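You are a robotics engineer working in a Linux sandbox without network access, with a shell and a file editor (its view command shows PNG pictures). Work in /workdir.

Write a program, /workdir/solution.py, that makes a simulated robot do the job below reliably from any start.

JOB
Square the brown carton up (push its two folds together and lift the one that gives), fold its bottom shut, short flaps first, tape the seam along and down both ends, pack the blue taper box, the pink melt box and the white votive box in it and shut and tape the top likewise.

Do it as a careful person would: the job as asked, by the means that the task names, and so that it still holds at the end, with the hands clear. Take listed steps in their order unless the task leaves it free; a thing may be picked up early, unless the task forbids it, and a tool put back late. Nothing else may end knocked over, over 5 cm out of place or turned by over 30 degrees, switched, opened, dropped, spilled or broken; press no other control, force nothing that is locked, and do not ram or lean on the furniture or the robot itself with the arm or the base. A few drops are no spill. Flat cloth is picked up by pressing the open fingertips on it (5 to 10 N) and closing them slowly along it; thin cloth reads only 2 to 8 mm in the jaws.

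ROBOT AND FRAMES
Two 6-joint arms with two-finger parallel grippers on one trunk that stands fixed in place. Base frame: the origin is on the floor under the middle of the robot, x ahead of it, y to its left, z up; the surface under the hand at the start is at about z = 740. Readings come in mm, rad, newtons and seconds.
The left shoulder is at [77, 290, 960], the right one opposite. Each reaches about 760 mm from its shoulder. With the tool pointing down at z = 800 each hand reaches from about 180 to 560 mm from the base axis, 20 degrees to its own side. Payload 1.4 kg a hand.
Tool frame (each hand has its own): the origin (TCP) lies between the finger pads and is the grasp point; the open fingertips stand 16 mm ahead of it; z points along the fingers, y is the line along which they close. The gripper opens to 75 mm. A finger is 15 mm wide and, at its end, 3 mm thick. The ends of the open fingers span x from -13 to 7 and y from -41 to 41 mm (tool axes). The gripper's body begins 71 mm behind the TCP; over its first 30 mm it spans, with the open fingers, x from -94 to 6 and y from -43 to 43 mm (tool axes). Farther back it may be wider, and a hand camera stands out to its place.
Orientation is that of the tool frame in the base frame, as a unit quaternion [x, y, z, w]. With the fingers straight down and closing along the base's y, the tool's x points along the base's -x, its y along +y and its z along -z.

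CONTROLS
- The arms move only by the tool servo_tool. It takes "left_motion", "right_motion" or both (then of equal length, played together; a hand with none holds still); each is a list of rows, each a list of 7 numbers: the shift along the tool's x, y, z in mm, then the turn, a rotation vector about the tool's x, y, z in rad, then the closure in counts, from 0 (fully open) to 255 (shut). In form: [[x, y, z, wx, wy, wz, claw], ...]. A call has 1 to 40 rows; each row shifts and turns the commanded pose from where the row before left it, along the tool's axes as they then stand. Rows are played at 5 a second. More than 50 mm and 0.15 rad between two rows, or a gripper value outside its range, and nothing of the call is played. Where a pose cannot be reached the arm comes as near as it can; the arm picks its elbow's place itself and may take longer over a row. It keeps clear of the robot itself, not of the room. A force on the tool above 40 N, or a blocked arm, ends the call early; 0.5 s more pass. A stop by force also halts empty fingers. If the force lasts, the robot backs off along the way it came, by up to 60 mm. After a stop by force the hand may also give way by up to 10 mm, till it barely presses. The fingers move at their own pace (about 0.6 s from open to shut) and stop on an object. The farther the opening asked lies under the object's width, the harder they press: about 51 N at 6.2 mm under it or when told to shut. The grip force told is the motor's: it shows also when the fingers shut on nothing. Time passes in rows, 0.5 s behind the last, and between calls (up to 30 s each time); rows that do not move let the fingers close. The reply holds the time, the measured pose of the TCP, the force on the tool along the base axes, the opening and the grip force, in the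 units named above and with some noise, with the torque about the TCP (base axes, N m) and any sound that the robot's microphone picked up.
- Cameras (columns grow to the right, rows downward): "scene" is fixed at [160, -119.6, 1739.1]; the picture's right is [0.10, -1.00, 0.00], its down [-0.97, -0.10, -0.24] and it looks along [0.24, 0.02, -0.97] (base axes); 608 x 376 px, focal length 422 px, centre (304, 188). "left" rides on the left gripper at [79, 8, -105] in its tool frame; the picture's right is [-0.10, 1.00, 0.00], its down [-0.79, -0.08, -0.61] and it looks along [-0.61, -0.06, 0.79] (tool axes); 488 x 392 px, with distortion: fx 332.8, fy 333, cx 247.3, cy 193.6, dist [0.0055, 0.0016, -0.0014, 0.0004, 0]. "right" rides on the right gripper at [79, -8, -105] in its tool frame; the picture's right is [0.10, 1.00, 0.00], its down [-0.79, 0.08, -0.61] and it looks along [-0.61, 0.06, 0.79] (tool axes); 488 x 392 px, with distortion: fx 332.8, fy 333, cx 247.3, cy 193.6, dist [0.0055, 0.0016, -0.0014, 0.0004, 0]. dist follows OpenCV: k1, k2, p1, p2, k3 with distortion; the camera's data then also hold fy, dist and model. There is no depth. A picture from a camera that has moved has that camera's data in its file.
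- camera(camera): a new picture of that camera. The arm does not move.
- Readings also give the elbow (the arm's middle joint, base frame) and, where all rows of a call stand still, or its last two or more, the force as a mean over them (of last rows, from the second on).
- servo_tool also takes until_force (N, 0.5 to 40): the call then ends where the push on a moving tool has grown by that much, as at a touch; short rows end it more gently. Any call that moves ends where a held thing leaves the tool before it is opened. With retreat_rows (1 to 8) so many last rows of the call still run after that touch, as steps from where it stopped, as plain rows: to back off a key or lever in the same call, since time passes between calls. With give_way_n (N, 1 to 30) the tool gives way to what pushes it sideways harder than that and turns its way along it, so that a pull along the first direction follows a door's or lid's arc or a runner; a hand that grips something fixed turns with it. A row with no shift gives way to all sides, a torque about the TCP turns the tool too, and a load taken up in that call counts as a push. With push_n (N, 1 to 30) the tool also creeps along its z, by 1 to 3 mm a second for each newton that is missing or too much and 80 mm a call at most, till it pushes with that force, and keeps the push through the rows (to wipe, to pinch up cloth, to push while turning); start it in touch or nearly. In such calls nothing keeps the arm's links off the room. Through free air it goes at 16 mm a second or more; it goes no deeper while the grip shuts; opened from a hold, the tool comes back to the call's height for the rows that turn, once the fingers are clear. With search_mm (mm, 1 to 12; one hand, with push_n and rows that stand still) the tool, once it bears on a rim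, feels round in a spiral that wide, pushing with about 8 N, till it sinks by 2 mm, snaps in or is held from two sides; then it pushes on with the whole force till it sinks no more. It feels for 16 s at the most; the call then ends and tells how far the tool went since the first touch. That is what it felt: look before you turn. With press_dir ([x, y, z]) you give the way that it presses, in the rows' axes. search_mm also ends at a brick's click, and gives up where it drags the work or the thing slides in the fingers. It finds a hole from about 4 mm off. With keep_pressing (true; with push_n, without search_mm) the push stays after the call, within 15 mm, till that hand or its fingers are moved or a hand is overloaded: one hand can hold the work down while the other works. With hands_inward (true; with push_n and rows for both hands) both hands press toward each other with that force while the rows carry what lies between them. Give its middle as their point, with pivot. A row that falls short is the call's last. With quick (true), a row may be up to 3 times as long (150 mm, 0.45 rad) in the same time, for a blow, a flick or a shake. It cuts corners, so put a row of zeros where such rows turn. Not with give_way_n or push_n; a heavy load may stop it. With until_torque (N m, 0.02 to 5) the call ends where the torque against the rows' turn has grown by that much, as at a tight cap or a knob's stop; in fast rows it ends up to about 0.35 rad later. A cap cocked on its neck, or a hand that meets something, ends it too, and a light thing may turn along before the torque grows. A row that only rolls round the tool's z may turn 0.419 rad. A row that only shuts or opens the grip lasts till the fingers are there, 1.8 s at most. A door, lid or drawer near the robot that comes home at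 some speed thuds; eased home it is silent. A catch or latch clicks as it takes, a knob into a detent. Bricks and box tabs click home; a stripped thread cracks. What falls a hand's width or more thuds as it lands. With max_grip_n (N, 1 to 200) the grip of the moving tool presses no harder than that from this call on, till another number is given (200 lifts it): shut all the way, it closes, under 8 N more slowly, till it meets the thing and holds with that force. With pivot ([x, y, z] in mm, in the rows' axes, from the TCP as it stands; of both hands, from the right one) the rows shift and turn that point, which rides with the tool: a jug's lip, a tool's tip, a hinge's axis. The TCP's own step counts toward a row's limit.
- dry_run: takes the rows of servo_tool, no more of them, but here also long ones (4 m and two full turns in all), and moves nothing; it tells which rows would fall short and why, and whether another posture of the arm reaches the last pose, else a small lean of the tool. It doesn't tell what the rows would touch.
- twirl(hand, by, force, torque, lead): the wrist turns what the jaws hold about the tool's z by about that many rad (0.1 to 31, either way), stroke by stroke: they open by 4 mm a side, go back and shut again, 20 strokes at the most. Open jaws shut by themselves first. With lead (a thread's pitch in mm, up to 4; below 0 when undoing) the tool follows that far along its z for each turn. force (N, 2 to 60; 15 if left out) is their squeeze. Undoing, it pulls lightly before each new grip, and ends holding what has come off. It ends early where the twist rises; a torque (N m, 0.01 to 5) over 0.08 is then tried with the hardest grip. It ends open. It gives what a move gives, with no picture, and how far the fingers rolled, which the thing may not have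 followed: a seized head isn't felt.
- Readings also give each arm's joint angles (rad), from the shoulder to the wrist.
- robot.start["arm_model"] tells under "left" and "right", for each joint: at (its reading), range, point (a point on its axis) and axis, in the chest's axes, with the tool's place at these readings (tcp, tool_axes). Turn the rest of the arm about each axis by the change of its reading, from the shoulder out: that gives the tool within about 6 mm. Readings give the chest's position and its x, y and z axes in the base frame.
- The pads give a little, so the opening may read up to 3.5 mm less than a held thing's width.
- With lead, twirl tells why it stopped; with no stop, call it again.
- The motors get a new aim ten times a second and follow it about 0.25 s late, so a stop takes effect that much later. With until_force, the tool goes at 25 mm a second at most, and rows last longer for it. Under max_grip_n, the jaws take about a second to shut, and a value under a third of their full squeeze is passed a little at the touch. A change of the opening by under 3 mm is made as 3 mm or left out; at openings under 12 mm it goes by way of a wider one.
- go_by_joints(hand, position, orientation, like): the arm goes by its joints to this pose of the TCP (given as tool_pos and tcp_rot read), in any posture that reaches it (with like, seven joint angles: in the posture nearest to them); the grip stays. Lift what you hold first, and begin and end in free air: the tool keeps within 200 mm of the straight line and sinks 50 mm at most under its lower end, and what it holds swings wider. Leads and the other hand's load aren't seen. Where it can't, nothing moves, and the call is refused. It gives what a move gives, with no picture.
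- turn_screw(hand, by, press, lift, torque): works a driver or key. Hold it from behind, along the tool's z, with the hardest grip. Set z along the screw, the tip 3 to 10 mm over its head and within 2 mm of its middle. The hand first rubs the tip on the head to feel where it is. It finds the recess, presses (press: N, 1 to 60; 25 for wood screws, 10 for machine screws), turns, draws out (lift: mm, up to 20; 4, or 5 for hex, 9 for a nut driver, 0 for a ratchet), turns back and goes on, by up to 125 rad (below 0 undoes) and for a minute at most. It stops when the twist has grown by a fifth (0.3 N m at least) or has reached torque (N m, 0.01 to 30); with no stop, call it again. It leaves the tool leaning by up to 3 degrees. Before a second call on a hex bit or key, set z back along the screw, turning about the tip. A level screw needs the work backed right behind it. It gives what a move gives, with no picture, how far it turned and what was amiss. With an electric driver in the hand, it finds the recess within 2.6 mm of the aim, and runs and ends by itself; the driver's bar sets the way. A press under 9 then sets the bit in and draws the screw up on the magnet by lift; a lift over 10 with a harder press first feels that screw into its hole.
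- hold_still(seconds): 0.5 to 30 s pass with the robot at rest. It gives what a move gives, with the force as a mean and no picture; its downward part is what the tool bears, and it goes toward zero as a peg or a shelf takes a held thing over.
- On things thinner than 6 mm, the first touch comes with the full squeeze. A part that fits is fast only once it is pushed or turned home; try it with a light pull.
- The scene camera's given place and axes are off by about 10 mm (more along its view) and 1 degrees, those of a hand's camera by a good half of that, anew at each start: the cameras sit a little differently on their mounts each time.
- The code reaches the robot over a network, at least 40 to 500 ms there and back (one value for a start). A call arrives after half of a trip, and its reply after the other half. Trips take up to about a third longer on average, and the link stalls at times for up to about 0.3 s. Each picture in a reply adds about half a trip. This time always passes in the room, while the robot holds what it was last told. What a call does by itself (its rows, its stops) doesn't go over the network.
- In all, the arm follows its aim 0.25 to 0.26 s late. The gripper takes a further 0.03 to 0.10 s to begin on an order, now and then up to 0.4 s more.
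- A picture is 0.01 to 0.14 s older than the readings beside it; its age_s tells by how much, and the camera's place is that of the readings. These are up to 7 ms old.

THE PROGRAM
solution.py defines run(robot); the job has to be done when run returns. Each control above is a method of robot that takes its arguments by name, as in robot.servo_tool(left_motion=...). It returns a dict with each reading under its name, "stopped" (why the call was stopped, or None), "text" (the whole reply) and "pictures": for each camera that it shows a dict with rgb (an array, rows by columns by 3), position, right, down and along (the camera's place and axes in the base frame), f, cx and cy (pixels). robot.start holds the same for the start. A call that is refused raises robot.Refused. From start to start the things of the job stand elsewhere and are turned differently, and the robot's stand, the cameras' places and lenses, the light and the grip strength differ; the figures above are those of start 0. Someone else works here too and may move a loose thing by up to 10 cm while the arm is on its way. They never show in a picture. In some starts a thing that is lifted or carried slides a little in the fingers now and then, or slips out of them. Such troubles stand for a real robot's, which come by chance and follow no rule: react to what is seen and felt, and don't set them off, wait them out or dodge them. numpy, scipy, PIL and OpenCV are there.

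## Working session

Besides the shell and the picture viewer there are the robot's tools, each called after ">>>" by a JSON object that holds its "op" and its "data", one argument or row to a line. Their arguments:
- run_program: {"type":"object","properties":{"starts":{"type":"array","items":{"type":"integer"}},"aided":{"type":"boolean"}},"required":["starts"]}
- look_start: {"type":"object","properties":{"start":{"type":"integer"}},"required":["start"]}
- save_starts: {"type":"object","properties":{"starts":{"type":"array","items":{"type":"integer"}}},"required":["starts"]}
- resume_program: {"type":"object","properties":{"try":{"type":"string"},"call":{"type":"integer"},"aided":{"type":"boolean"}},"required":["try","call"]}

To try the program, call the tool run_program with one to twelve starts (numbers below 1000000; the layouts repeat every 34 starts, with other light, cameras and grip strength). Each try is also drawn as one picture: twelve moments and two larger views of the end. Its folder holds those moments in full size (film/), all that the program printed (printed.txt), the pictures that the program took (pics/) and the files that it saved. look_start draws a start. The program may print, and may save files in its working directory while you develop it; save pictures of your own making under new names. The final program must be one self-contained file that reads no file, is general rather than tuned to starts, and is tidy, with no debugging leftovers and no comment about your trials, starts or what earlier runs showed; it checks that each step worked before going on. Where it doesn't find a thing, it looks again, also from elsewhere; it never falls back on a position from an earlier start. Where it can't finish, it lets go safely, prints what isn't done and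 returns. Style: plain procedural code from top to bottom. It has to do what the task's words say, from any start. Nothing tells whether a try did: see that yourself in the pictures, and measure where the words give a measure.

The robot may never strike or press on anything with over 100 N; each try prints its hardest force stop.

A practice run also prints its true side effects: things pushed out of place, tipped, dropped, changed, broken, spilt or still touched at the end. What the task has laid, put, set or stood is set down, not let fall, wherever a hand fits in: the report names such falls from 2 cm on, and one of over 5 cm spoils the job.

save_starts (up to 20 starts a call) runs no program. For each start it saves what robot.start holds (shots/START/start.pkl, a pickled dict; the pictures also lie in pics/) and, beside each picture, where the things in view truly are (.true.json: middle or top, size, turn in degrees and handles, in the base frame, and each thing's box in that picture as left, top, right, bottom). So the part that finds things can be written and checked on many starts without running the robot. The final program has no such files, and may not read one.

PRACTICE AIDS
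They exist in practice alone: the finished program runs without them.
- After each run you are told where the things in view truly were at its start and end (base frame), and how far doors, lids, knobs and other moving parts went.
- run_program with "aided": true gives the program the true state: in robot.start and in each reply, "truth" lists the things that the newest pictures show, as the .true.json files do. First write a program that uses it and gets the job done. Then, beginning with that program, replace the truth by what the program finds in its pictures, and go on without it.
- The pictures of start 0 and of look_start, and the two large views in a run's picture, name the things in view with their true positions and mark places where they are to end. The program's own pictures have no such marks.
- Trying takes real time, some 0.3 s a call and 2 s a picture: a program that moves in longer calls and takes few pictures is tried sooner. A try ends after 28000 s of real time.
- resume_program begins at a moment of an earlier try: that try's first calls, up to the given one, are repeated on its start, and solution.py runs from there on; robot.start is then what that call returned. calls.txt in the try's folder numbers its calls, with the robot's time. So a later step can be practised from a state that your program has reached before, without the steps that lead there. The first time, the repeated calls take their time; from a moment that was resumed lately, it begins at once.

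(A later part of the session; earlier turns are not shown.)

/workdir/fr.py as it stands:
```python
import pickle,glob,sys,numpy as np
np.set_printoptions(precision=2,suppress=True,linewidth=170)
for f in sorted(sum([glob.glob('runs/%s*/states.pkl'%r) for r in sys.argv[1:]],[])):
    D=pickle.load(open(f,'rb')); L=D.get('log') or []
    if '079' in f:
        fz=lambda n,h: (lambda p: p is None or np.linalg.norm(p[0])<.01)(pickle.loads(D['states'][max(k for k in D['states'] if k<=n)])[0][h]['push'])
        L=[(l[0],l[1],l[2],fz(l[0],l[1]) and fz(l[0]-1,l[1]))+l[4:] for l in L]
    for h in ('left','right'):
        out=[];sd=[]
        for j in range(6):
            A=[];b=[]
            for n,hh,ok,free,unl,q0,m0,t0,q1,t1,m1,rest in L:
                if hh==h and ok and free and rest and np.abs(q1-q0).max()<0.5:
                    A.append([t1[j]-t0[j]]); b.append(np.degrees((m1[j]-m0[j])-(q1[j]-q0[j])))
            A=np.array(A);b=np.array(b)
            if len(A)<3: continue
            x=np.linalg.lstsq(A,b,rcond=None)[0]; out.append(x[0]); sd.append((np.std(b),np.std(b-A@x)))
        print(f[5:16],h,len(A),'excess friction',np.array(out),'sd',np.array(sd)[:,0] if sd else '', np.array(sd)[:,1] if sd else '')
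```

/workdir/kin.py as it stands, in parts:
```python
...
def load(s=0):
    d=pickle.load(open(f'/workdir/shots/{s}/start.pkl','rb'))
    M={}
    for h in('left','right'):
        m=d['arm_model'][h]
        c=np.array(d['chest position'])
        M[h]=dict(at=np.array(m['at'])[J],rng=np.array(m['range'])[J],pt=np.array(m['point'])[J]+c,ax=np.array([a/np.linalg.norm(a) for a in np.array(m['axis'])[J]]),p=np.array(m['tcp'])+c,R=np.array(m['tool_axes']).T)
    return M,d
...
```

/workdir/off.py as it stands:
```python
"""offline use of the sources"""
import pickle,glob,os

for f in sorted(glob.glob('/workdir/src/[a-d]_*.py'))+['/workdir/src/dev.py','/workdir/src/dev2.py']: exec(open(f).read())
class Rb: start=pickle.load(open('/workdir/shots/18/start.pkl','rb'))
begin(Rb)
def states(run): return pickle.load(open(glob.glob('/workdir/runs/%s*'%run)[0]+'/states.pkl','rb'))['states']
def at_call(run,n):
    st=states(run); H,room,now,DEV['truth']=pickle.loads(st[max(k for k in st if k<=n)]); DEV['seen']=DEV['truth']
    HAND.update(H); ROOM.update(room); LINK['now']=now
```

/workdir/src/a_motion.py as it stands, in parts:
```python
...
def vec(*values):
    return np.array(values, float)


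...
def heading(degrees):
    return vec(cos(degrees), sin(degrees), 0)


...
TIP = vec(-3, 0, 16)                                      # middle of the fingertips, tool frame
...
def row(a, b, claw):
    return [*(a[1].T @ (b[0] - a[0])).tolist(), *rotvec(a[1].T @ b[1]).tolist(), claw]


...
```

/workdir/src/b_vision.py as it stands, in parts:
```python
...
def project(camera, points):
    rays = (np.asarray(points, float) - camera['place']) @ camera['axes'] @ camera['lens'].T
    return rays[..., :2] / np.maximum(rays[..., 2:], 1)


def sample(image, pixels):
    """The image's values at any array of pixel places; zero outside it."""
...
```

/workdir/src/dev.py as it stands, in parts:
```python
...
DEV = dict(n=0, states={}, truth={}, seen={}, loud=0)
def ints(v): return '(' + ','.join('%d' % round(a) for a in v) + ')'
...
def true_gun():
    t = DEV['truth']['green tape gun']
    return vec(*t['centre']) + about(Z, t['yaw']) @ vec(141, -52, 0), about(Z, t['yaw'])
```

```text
truly, at the start (base frame, mm): brown carton middle [375.0, -165.0, 742.0], turned 11.0 degrees; blue taper box middle [380.0, 178.0, 753.0], turned -10.0 degrees; brown carton inside top [384.0, -209.0, 818.0], turned 11.0 degrees; pink melt box middle [374.0, 54.0, 757.0], turned -157.0 degrees; white votive box middle [514.0, 77.0, 760.0], turned -174.0 degrees; pink wax bloom middle [398.0, 344.0, 766.0], turned 95.0 degrees; brown carton left wall middle [346.0, -170.0, 748.0], turned to 2.0 degrees (shut 90.0, open 0.0); purple wax rosette middle [398.0, 286.0, 766.0], turned 132.0 degrees; brown carton left top flap middle [330.0, -87.0, 748.0], turned to 0.0 degrees (shut 90.0, open 0.0); brown carton left bottom flap middle [362.0, -254.0, 748.0], turned to 0.0 degrees (shut 90.0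, open 0.0); brown carton front top flap middle [359.0, -78.0, 742.0], turned to 0.0 degrees (shut 90.0, open 0.0); brown carton front bottom flap middle [392.0, -252.0, 742.0], turned to 0.0 degrees (shut 90.0, open 0.0); teal wax rosette middle [458.0, 286.0, 766.0], turned -154.0 degrees; plant board middle [458.0, 315.0, 750.0], turned -90.0 degrees; tall wax cactus middle [518.0, 315.0, 782.0], turned -117.0 degrees; concrete candle trough middle [478.0, 540.0, 763.0], turned -90.0 degrees
truly, at the end (base frame, mm): blue taper box middle [380.0, 178.0, 753.0], turned -10.0 degrees; brown carton inside top [384.0, -209.0, 818.0], turned 11.0 degrees; pink melt box middle [374.0, 54.0, 757.0], turned -157.0 degrees; white votive box middle [514.0, 77.0, 760.0], turned -174.0 degrees; green tape gun middle [462.0, -493.0, 769.0], turned 6.0 degrees; brown carton front bottom flap middle [392.0, -252.0, 742.0], turned to 0.0 degrees (shut 90.0, open 0.0); brown carton left bottom flap middle [362.0, -254.0, 748.0], turned to 0.0 degrees (shut 90.0, open 0.0); brown carton back bottom flap middle [539.0, -224.0, 751.0], turned to 0.0 degrees (shut 90.0, open 0.0); brown carton right bottom flap middle [568.0, -214.0, 744.0], turned to -0.0 degrees (shut 90.0, open 0.0); brown carton left wall middle [346.0, -170.0, 748.0], turned to 2.0 degrees (shut 90.0, open 0.0); brown carton back wall middle [523.0, -137.0, 751.0], turned to 178.0 degrees (shut 90.0, open 0.0); carton leaflet middle [783.0, -292.0, 873.0], turned -105.0 degrees; brown carton left top flap middle [330.0, -87.0, 748.0], turned to 0.0 degrees (shut 90.0, open 0.0); brown carton front top flap middle [359.0, -78.0, 742.0], turned to 0.0 degrees (shut 90.0, open 0.0); pink wax bloom middle [398.0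, 344.0, 766.0], turned 95.0 degrees; brown carton back top flap middle [506.0, -49.0, 751.0], turned to 0.0 degrees (shut 90.0, open 0.0)
truly, parts that move: brown carton left wall turns from 90 (shut) to 0 (open) degrees: 2 at the start, 2 to 2 on the way, 2 at the end; brown carton left top flap turns from 90 (shut) to 0 (open) degrees: 0 at the start, 0 to 0 on the way, 0 at the end; brown carton left bottom flap turns from 90 (shut) to 0 (open) degrees: 0 at the start, 0 to 0 on the way, 0 at the end; brown carton front top flap turns from 90 (shut) to 0 (open) degrees: 0 at the start, 0 to 0 on the way, 0 at the end; brown carton front bottom flap turns from 90 (shut) to 0 (open) degrees: 0 at the start, 0 to 0 on the way, 0 at the end; brown carton back top flap turns from 90 (shut) to 0 (open) degrees: 0 at the start, 0 to 0 on the way, 0 at the end; brown carton right top flap turns from 90 (shut) to 0 (open) degrees: -0 at the start, -0 to -0 on the way, -0 at the end; brown carton back wall turns from 90 (shut) to 0 (open) degrees: 178 at the start, 178 to 178 on the way, 178 at the end

start 27: the program ran to its end; ended at 121 s after 43 calls; force stops 0; side effects: none; picture: runs/082_start27/film.png
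truly, at the start (base frame, mm): brown carton middle [419.0, -142.0, 742.0], turned -98.0 degrees; blue taper box middle [575.0, 157.0, 753.0], turned -87.0 degrees; brown carton inside top [374.0, -136.0, 818.0], turned -98.0 degrees; pink melt box middle [394.0, 100.0, 757.0], turned 163.0 degrees; white votive box middle [275.0, 197.0, 760.0], turned 97.0 degrees; brown carton left bottom flap middle [338.0, -101.0, 748.0], turned to 0.0 degrees (shut 90.0, open 0.0); brown carton front bottom flap middle [330.0, -130.0, 742.0], turned to 0.0 degrees (shut 90.0, open 0.0); brown carton left wall middle [422.0, -112.0, 748.0], turned to 2.0 degrees (shut 90.0, open 0.0); brown carton back bottom flap middle [311.0, -279.0, 751.0], turned to 0.0 degrees (shut 90.0, open 0.0); pink wax bloom middle [348.0, 344.0, 766.0], turned 95.0 degrees; brown carton back wall middle [399.0, -290.0, 751.0], turned to 178.0 degrees (shut 90.0, open 0.0); brown carton right bottom flap middle [311.0, -309.0, 744.0], turned to -0.0 degrees (shut 90.0, open 0.0); brown carton left top flap middle [507.0, -123.0, 748.0], turned to 0.0 degrees (shut 90.0, open 0.0); purple wax rosette middle [348.0, 286.0, 766.0], turned 132.0 degrees; brown carton front top flap middle [507.0, -153.0, 742.0], turned to 0.0 degrees (shut 90.0, open 0.0); concrete candle trough middle [428.0, 540.0, 763.0], turned -90.0 degrees
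truly, at the end (base frame, mm): brown carton middle [419.0, -142.0, 742.0], turned -98.0 degrees; blue taper box middle [575.0, 157.0, 753.0], turned -87.0 degrees; brown carton inside top [374.0, -136.0, 818.0], turned -98.0 degrees; pink melt box middle [394.0, 100.0, 757.0], turned 163.0 degrees; white votive box middle [275.0, 197.0, 760.0], turned 97.0 degrees; green tape gun middle [412.0, -493.0, 769.0], turned 6.0 degrees; brown carton right top flap middle [479.0, -331.0, 744.0], turned to -0.0 degrees (shut 90.0, open 0.0); brown carton right wall middle [395.0, -320.0, 744.0], turned to 2.0 degrees (shut 90.0, open 0.0); brown carton back top flap middle [487.0, -302.0, 751.0], turned to 0.0 degrees (shut 90.0, open 0.0); brown carton back wall middle [399.0, -290.0, 751.0], turned to 178.0 degrees (shut 90.0, open 0.0); brown carton right bottom flap middle [311.0, -309.0, 744.0], turned to -0.0 degrees (shut 90.0, open 0.0); brown carton back bottom flap middle [311.0, -279.0, 751.0], turned to 0.0 degrees (shut 90.0, open 0.0); brown carton front top flap middle [507.0, -153.0, 742.0], turned to 0.0 degrees (shut 90.0, open 0.0); brown carton left top flap middle [507.0, -123.0, 748.0], turned to 0.0 degrees (shut 90.0, open 0.0); brown carton left wall middle [422.0, -112.0, 748.0], turned to 2.0 degrees (shut 90.0, open 0.0); brown carton front bottom flap middle [330.0, -130.0, 742.0], turned to 0.0 degrees (shut 90.0, open 0.0)
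truly, parts that move: brown carton left bottom flap turns from 90 (shut) to 0 (open) degrees: 0 at the start, 0 to 0 on the way, 0 at the end; brown carton front bottom flap turns from 90 (shut) to 0 (open) degrees: 0 at the start, 0 to 0 on the way, 0 at the end; brown carton left wall turns from 90 (shut) to 0 (open) degrees: 2 at the start, 2 to 2 on the way, 2 at the end; brown carton back bottom flap turns from 90 (shut) to 0 (open) degrees: 0 at the start, 0 to 0 on the way, 0 at the end; brown carton back wall turns from 90 (shut) to 0 (open) degrees: 178 at the start, 178 to 178 on the way, 178 at the end; brown carton right bottom flap turns from 90 (shut) to 0 (open) degrees: -0 at the start, -0 to -0 on the way, -0 at the end; brown carton left top flap turns from 90 (shut) to 0 (open) degrees: 0 at the start, 0 to 0 on the way, 0 at the end; brown carton front top flap turns from 90 (shut) to 0 (open) degrees: 0 at the start, 0 to 0 on the way, 0 at the end

start 46: the program ran to its end; ended at 103 s after 43 calls; force stops 0; side effects: none; picture: runs/082_start46/film.png
truly, at the start (base frame, mm): blue taper box middle [521.0, 78.0, 753.0], turned -33.0 degrees; brown carton inside top [444.0, -224.0, 818.0], turned -99.0 degrees; pink melt box middle [436.0, -44.0, 757.0], turned 10.0 degrees; white votive box middle [702.0, -30.0, 760.0], turned 24.0 degrees; brown carton front bottom flap middle [401.0, -217.0, 742.0], turned to 0.0 degrees (shut 90.0, open 0.0); brown carton left bottom flap middle [409.0, -188.0, 748.0], turned to 0.0 degrees (shut 90.0, open 0.0); brown carton back bottom flap middle [377.0, -365.0, 751.0], turned to 0.0 degrees (shut 90.0, open 0.0); brown carton right bottom flap middle [376.0, -395.0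, 744.0], turned to -0.0 degrees (shut 90.0, open 0.0); brown carton left wall middle [493.0, -201.0, 748.0], turned to 2.0 degrees (shut 90.0, open 0.0); brown carton back wall middle [465.0, -379.0, 751.0], turned to 178.0 degrees (shut 90.0, open 0.0); brown carton right wall middle [460.0, -409.0, 744.0], turned to 2.0 degrees (shut 90.0, open 0.0); pink wax bloom middle [498.0, 244.0, 766.0], turned 95.0 degrees; brown carton left top flap middle [577.0, -214.0, 748.0], turned to 0.0 degrees (shut 90.0, open 0.0); brown carton front top flap middle [576.0, -245.0, 742.0], turned to 0.0 degrees (shut 90.0, open 0.0); concrete candle trough middle [578.0, 440.0, 763.0], turned -90.0 degrees; purple wax rosette middle [498.0, 186.0, 766.0], turned 132.0 degrees
truly, at the end (base frame, mm): brown carton middle [488.0, -231.0, 742.0], turned -99.0 degrees; blue taper box middle [521.0, 78.0, 753.0], turned -33.0 degrees; brown carton inside top [444.0, -224.0, 818.0], turned -99.0 degrees; pink melt box middle [436.0, -44.0, 757.0], turned 10.0 degrees; white votive box middle [702.0, -30.0, 760.0], turned 24.0 degrees; brown carton right wall middle [460.0, -409.0, 744.0], turned to 2.0 degrees (shut 90.0, open 0.0); brown carton back wall middle [465.0, -379.0, 751.0], turned to 178.0 degrees (shut 90.0, open 0.0); brown carton right bottom flap middle [376.0, -395.0, 744.0], turned to -0.0 degrees (shut 90.0, open 0.0); brown carton back bottom flap middle [377.0, -365.0, 751.0], turned to 0.0 degrees (shut 90.0, open 0.0); brown carton right top flap middle [544.0, -422.0, 744.0], turned to -0.0 degrees (shut 90.0, open 0.0); brown carton back top flap middle [553.0, -393.0, 751.0], turned to 0.0 degrees (shut 90.0, open 0.0); green tape gun middle [562.0, -593.0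, 769.0], turned 6.0 degrees; brown carton front bottom flap middle [401.0, -217.0, 742.0], turned to 0.0 degrees (shut 90.0, open 0.0); brown carton front top flap middle [576.0, -245.0, 742.0], turned to 0.0 degrees (shut 90.0, open 0.0); brown carton left wall middle [493.0, -201.0, 748.0], turned to 2.0 degrees (shut 90.0, open 0.0); brown carton left bottom flap middle [409.0, -188.0, 748.0], turned to 0.0 degrees (shut 90.0, open 0.0)
truly, parts that move: brown carton front bottom flap turns from 90 (shut) to 0 (open) degrees: 0 at the start, 0 to 0 on the way, 0 at the end; brown carton left bottom flap turns from 90 (shut) to 0 (open) degrees: 0 at the start, 0 to 0 on the way, 0 at the end; brown carton back bottom flap turns from 90 (shut) to 0 (open) degrees: 0 at the start, 0 to 0 on the way, 0 at the end; brown carton right bottom flap turns from 90 (shut) to 0 (open) degrees: -0 at the start, -0 to -0 on the way, -0 at the end; brown carton left wall turns from 90 (shut) to 0 (open) degrees: 2 at the start, 2 to 2 on the way, 2 at the end; brown carton back wall turns from 90 (shut) to 0 (open) degrees: 178 at the start, 178 to 178 on the way, 178 at the end; brown carton right wall turns from 90 (shut) to 0 (open) degrees: 2 at the start, 2 to 2 on the way, 2 at the end; brown carton left top flap turns from 90 (shut) to 0 (open) degrees: 0 at the start, 0 to 0 on the way, 0 at the end
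```

```bash
cd /workdir
python - <<'EOF'
import cv2,glob,pickle,numpy as np
ims=[]
for s in (0,2,4,12,19,20,22,23,25,26,27,46):
    d=pickle.load(open(f'runs/082_start{s}/calib.pkl','rb')); im=d['ground']['rgb'][:,:,::-1].copy(); im=cv2.resize(im,None,fx=.8,fy=.8,interpolation=cv2.INTER_AREA); cv2.putText(im,'%d %d'%(s,len(d['tips'])),(3,14),0,0.5,(0,255,255),2); ims.append(im)
cv2.imwrite('view/m.png',np.vstack([np.hstack(ims[i:i+4]) for i in range(0,12,4)]))
EOF
python fr.py 082 | cut -c1-130 | head -24
```

```text
082_start0/ left 0 excess friction [] sd  
082_start0/ right 0 excess friction [] sd  
082_start12 left 0 excess friction [] sd  
082_start12 right 0 excess friction [] sd  
082_start19 left 0 excess friction [] sd  
082_start19 right 0 excess friction [] sd  
082_start2/ left 0 excess friction [] sd  
082_start2/ right 0 excess friction [] sd  
082_start20 left 0 excess friction [] sd  
082_start20 right 0 excess friction [] sd  
082_start22 left 0 excess friction [] sd  
082_start22 right 0 excess friction [] sd  
082_start23 left 0 excess friction [] sd  
082_start23 right 0 excess friction [] sd  
082_start25 left 0 excess friction [] sd  
082_start25 right 0 excess friction [] sd  
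082_start26 left 0 excess friction [] sd  
082_start26 right 0 excess friction [] sd  
082_start27 left 0 excess friction [] sd  
082_start27 right 0 excess friction [] sd  
082_start4/ left 0 excess friction [] sd  
082_start4/ right 0 excess friction [] sd  
082_start46 left 0 excess friction [] sd  
082_start46 right 0 excess friction [] sd  
```

View /workdir/view/m.png

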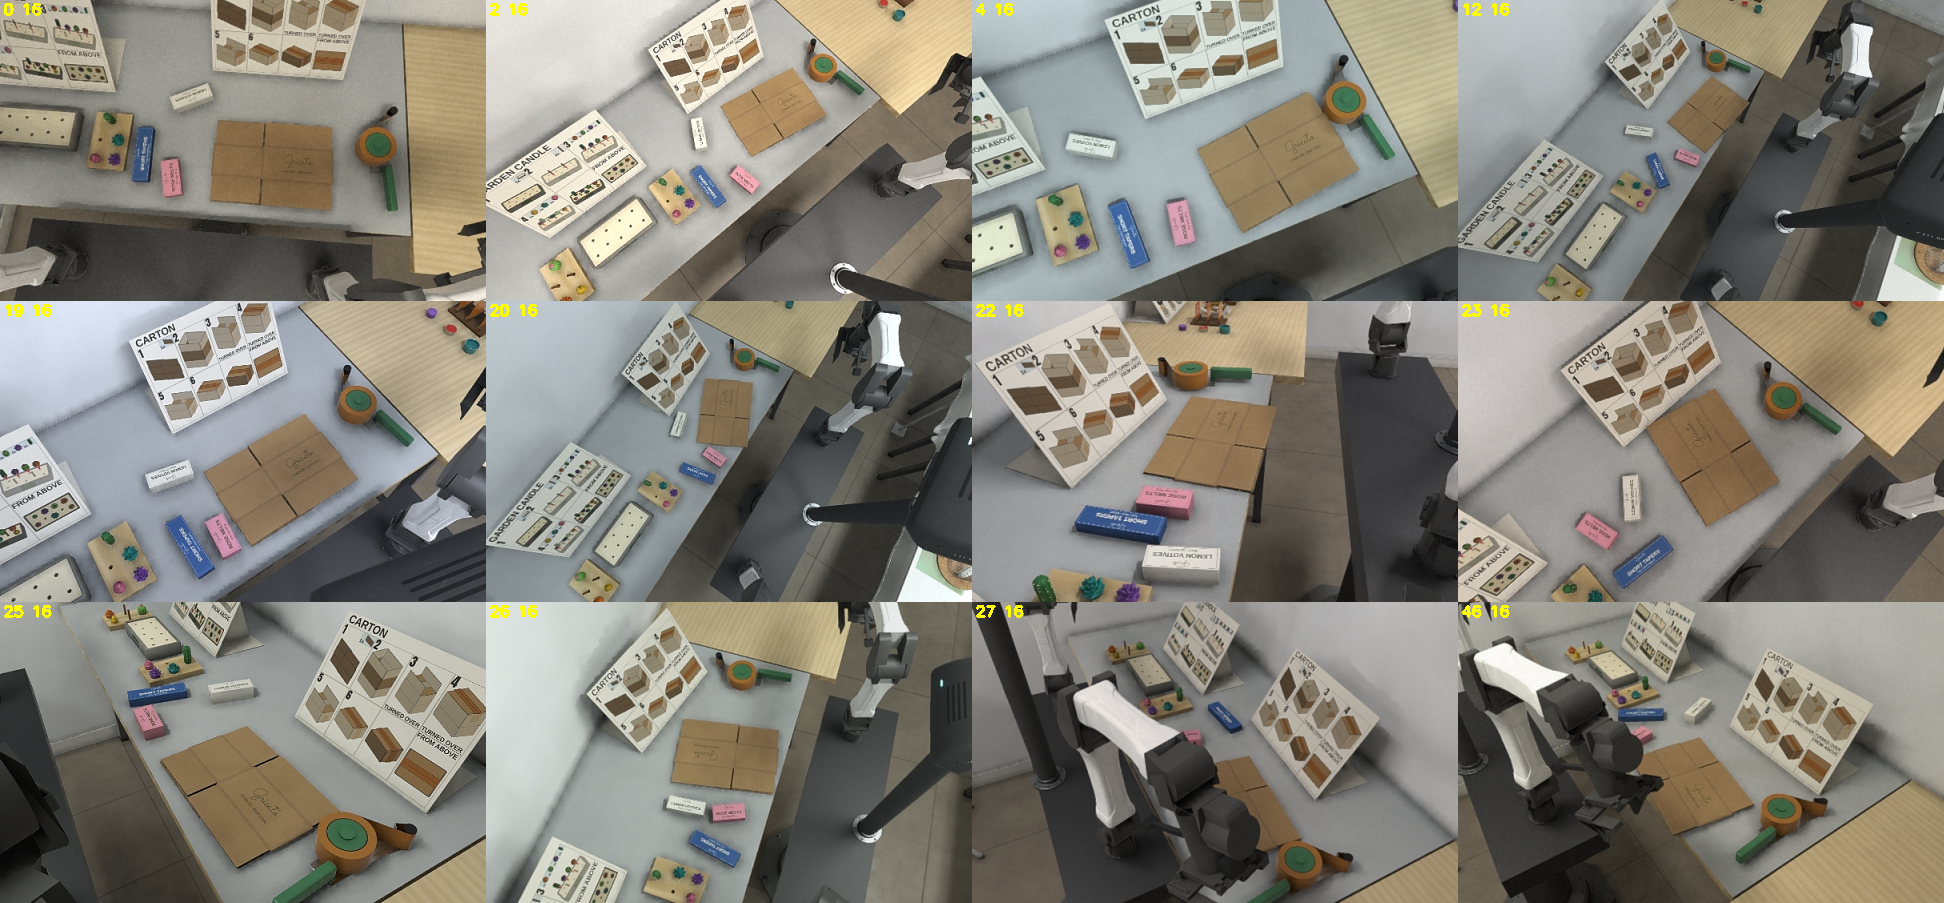

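```bash
cd /workdir && cat > pv.py <<'EOF'
exec(open('off.py').read())
S=(0,2,4,12,19,20,22,23,25,26,27,46)
def load(s):
    d=pickle.load(open(f'runs/082_start{s}/calib.pkl','rb'))
    for c in [d['ground']]+[t[-1] for t in d['tips']+d['looks']]: c['rgb']=c['rgb'].astype(np.float32)
    return d
def save(rows,name='view/m.png'):
    w=max(len(r) for r in rows); rows=[r+[r[0]*0]*(w-len(r)) for r in rows]
    cv2.imwrite(name,np.vstack([np.hstack(r) for r in rows])[:,:,::-1].clip(0,255).astype(np.uint8))
EOF
python - <<'EOF'
exec(open('pv.py').read())
rows=[]
for s in (0,12,22,27):
    d=load(s); row=[]
    for hand,q,(p,R),c in d['tips'][::2]:
        u=project(c,p+R@TIP); im=cv2.getRectSubPix(c['rgb'],(56,56),tuple(map(float,u))); im=cv2.resize(im,None,fx=4,fy=4,interpolation=cv2.INTER_CUBIC); cv2.circle(im,(112,112),3,(255,0,0),-1); row.append(im)
    rows.append(row)
save(rows)
EOF
```

```text
(no output)
```

View /workdir/view/m.png

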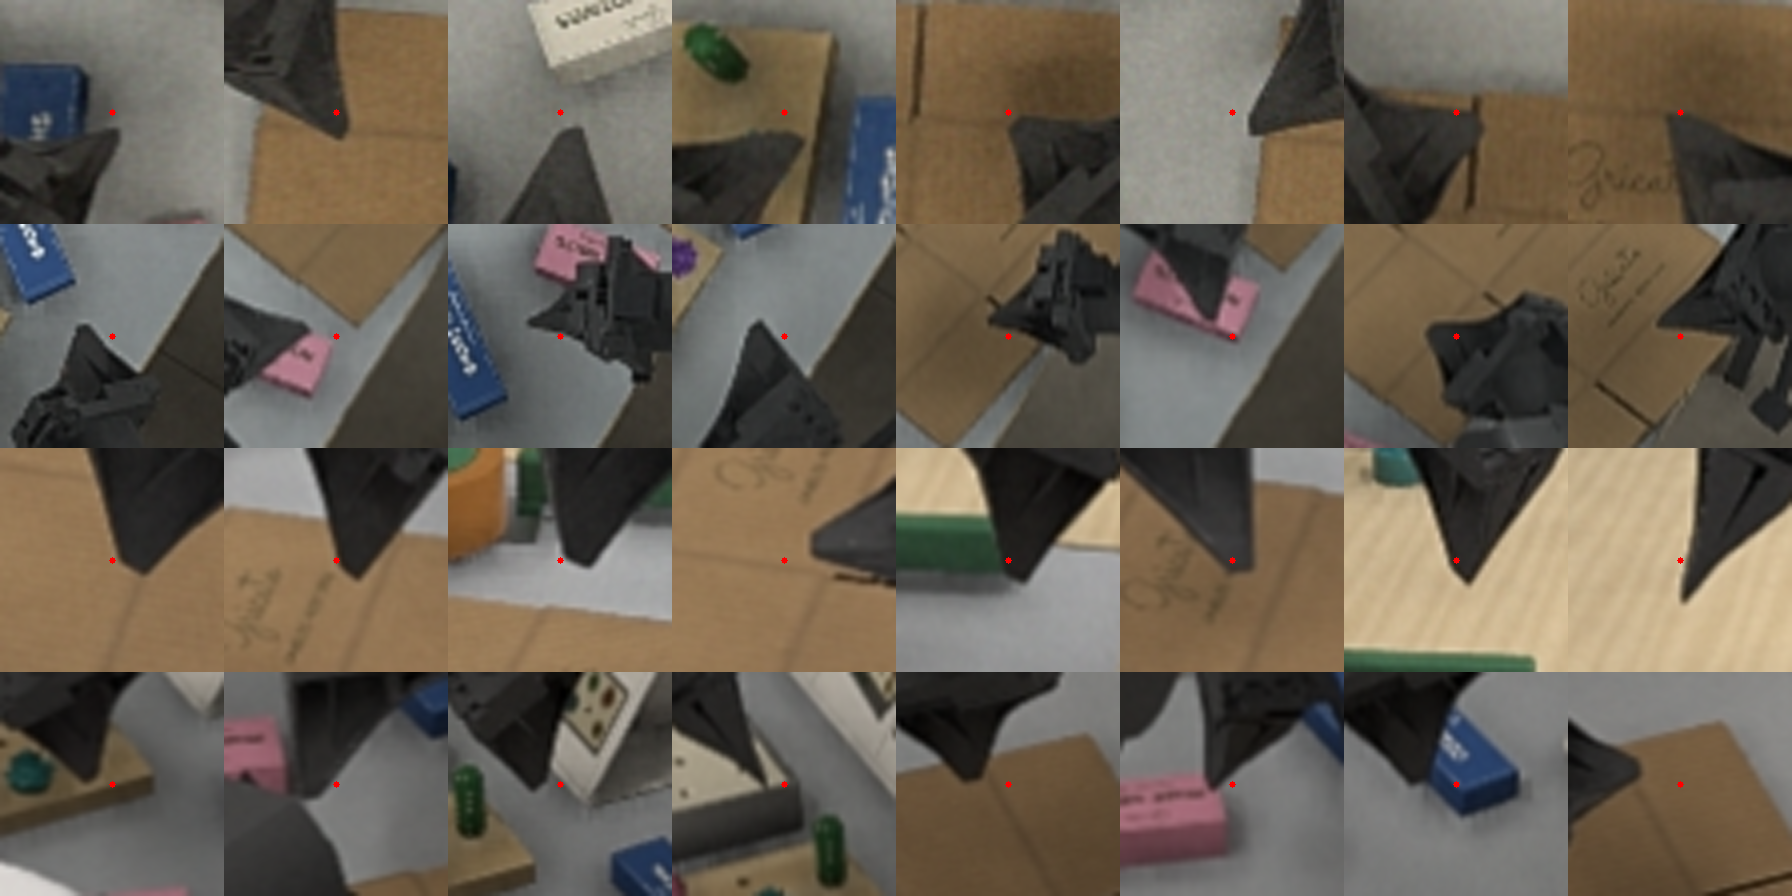

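```bash
cd /workdir && python - <<'EOF'
exec(open('pv.py').read())
rows=[]
for s in (0,19):
    d=load(s); rows.append([t[-1]['rgb'] for t in d['looks']])
save(rows)
np.set_printoptions(precision=2)
for s in S:
    d=load(s); c=d['ground']; T=d['truth2']; DEV['truth']=T
    g=np.stack(np.meshgrid(np.arange(380,600,10.),np.arange(-400,250,10.),[740.]),-1).reshape(-1,3); v=sample(c['rgb'],project(c,g)); v=v[v.min(1)>0]
    grey=v[np.ptp(v,axis=1)<0.25*v.max(1)]; t=np.median(grey,0); out='%2d %s'%(s,ints(t))
    def at(P,r=2):
        v=sample(cv2.medianBlur(c['rgb'],5),project(c,P)[None])[0]/t; return ' %.2f %5.2f %5.2f |'%(v.mean(),np.log(v[0]/v[1]),np.log(v[2]/v[1]))
    for k in ('brown carton','blue taper box','pink melt box','white votive box'):
        p=vec(*T[k]['centre']); p[2]=T[k]['foot_top_z'][1]; out+=at(p+heading(T[k]['yaw'])*35)
    o,G=true_gun(); out+=at(o+G@vec(-109,62,26))+at(o+G@vec(-240,35,10))
    print(out)
EOF
```

```text
 0 (152,150,142) 0.66  0.23 -0.36 | 0.55 -0.38  0.45 | 1.08  0.39  0.11 | 1.31  0.03 -0.03 | 0.46 -0.50 -0.33 | 0.43 -0.46 -0.33 |
 2 (188,186,181) 0.74  0.21 -0.35 | 0.91 -0.15  0.17 | 1.05  0.31  0.07 | 1.33  0.01 -0.03 | 0.53 -0.49 -0.36 | 0.36 -0.49 -0.38 |
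 4 (157,168,171) 0.75  0.20 -0.34 | 0.64 -0.38  0.44 | 1.08  0.35  0.08 | 1.35  0.03 -0.03 | 0.54 -0.52 -0.35 | 0.56 -0.54 -0.35 |
12 (130,135,135) 0.77  0.23 -0.34 | 0.78 -0.14  0.17 | 1.17  0.35  0.08 | 1.37  0.02 -0.04 | 0.60  0.16 -0.66 | 0.46 -0.47 -0.33 |
19 (158,165,176) 0.67  0.23 -0.33 | 0.57 -0.41  0.46 | 1.03  0.36  0.12 | 1.34  0.03 -0.04 | 0.48 -0.49 -0.32 | 0.37 -0.49 -0.33 |
20 (132,139,142) 0.77  0.23 -0.35 | 0.67 -0.24  0.34 | 1.15  0.39  0.11 | 1.37  0.02 -0.06 | 0.52 -0.53 -0.36 | 0.61 -0.32 -0.22 |
22 (157,156,156) 0.75  0.22 -0.34 | 0.59 -0.42  0.47 | 1.11  0.40  0.12 | 1.43  0.02 -0.03 | 0.59 -0.25 -0.36 | 1.04  0.07 -0.23 |
23 (143,140,136) 0.70  0.23 -0.33 | 0.61 -0.34  0.45 | 1.14  0.38  0.11 | 1.43  0.02 -0.04 | 0.50 -0.50 -0.34 | 0.47 -0.47 -0.35 |
25 (146,150,147) 0.75  0.21 -0.35 | 0.55 -0.33  0.38 | 1.10  0.40  0.12 | 1.13  0.02 -0.05 | 0.50 -0.51 -0.35 | 0.55 -0.51 -0.34 |
26 (155,161,157) 0.71  0.22 -0.34 | 0.58 -0.41  0.46 | 1.05  0.39  0.11 | 1.36  0.03 -0.03 | 0.51 -0.55 -0.37 | 0.41 -0.48 -0.35 |
27 (127,127,126) 0.66  0.22 -0.34 | 0.58 -0.46  0.48 | 0.48  0.01  0.00 | 1.71  0.02 -0.01 | 0.53 -0.48 -0.33 | 0.46 -0.47 -0.34 |
46 (134,134,127) 0.82  0.22 -0.35 | 0.65 -0.45  0.48 | 1.12  0.06  0.03 | 1.11  0.01 -0.02 | 0.54 -0.51 -0.35 | 0.40 -0.30 -0.28 |
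```

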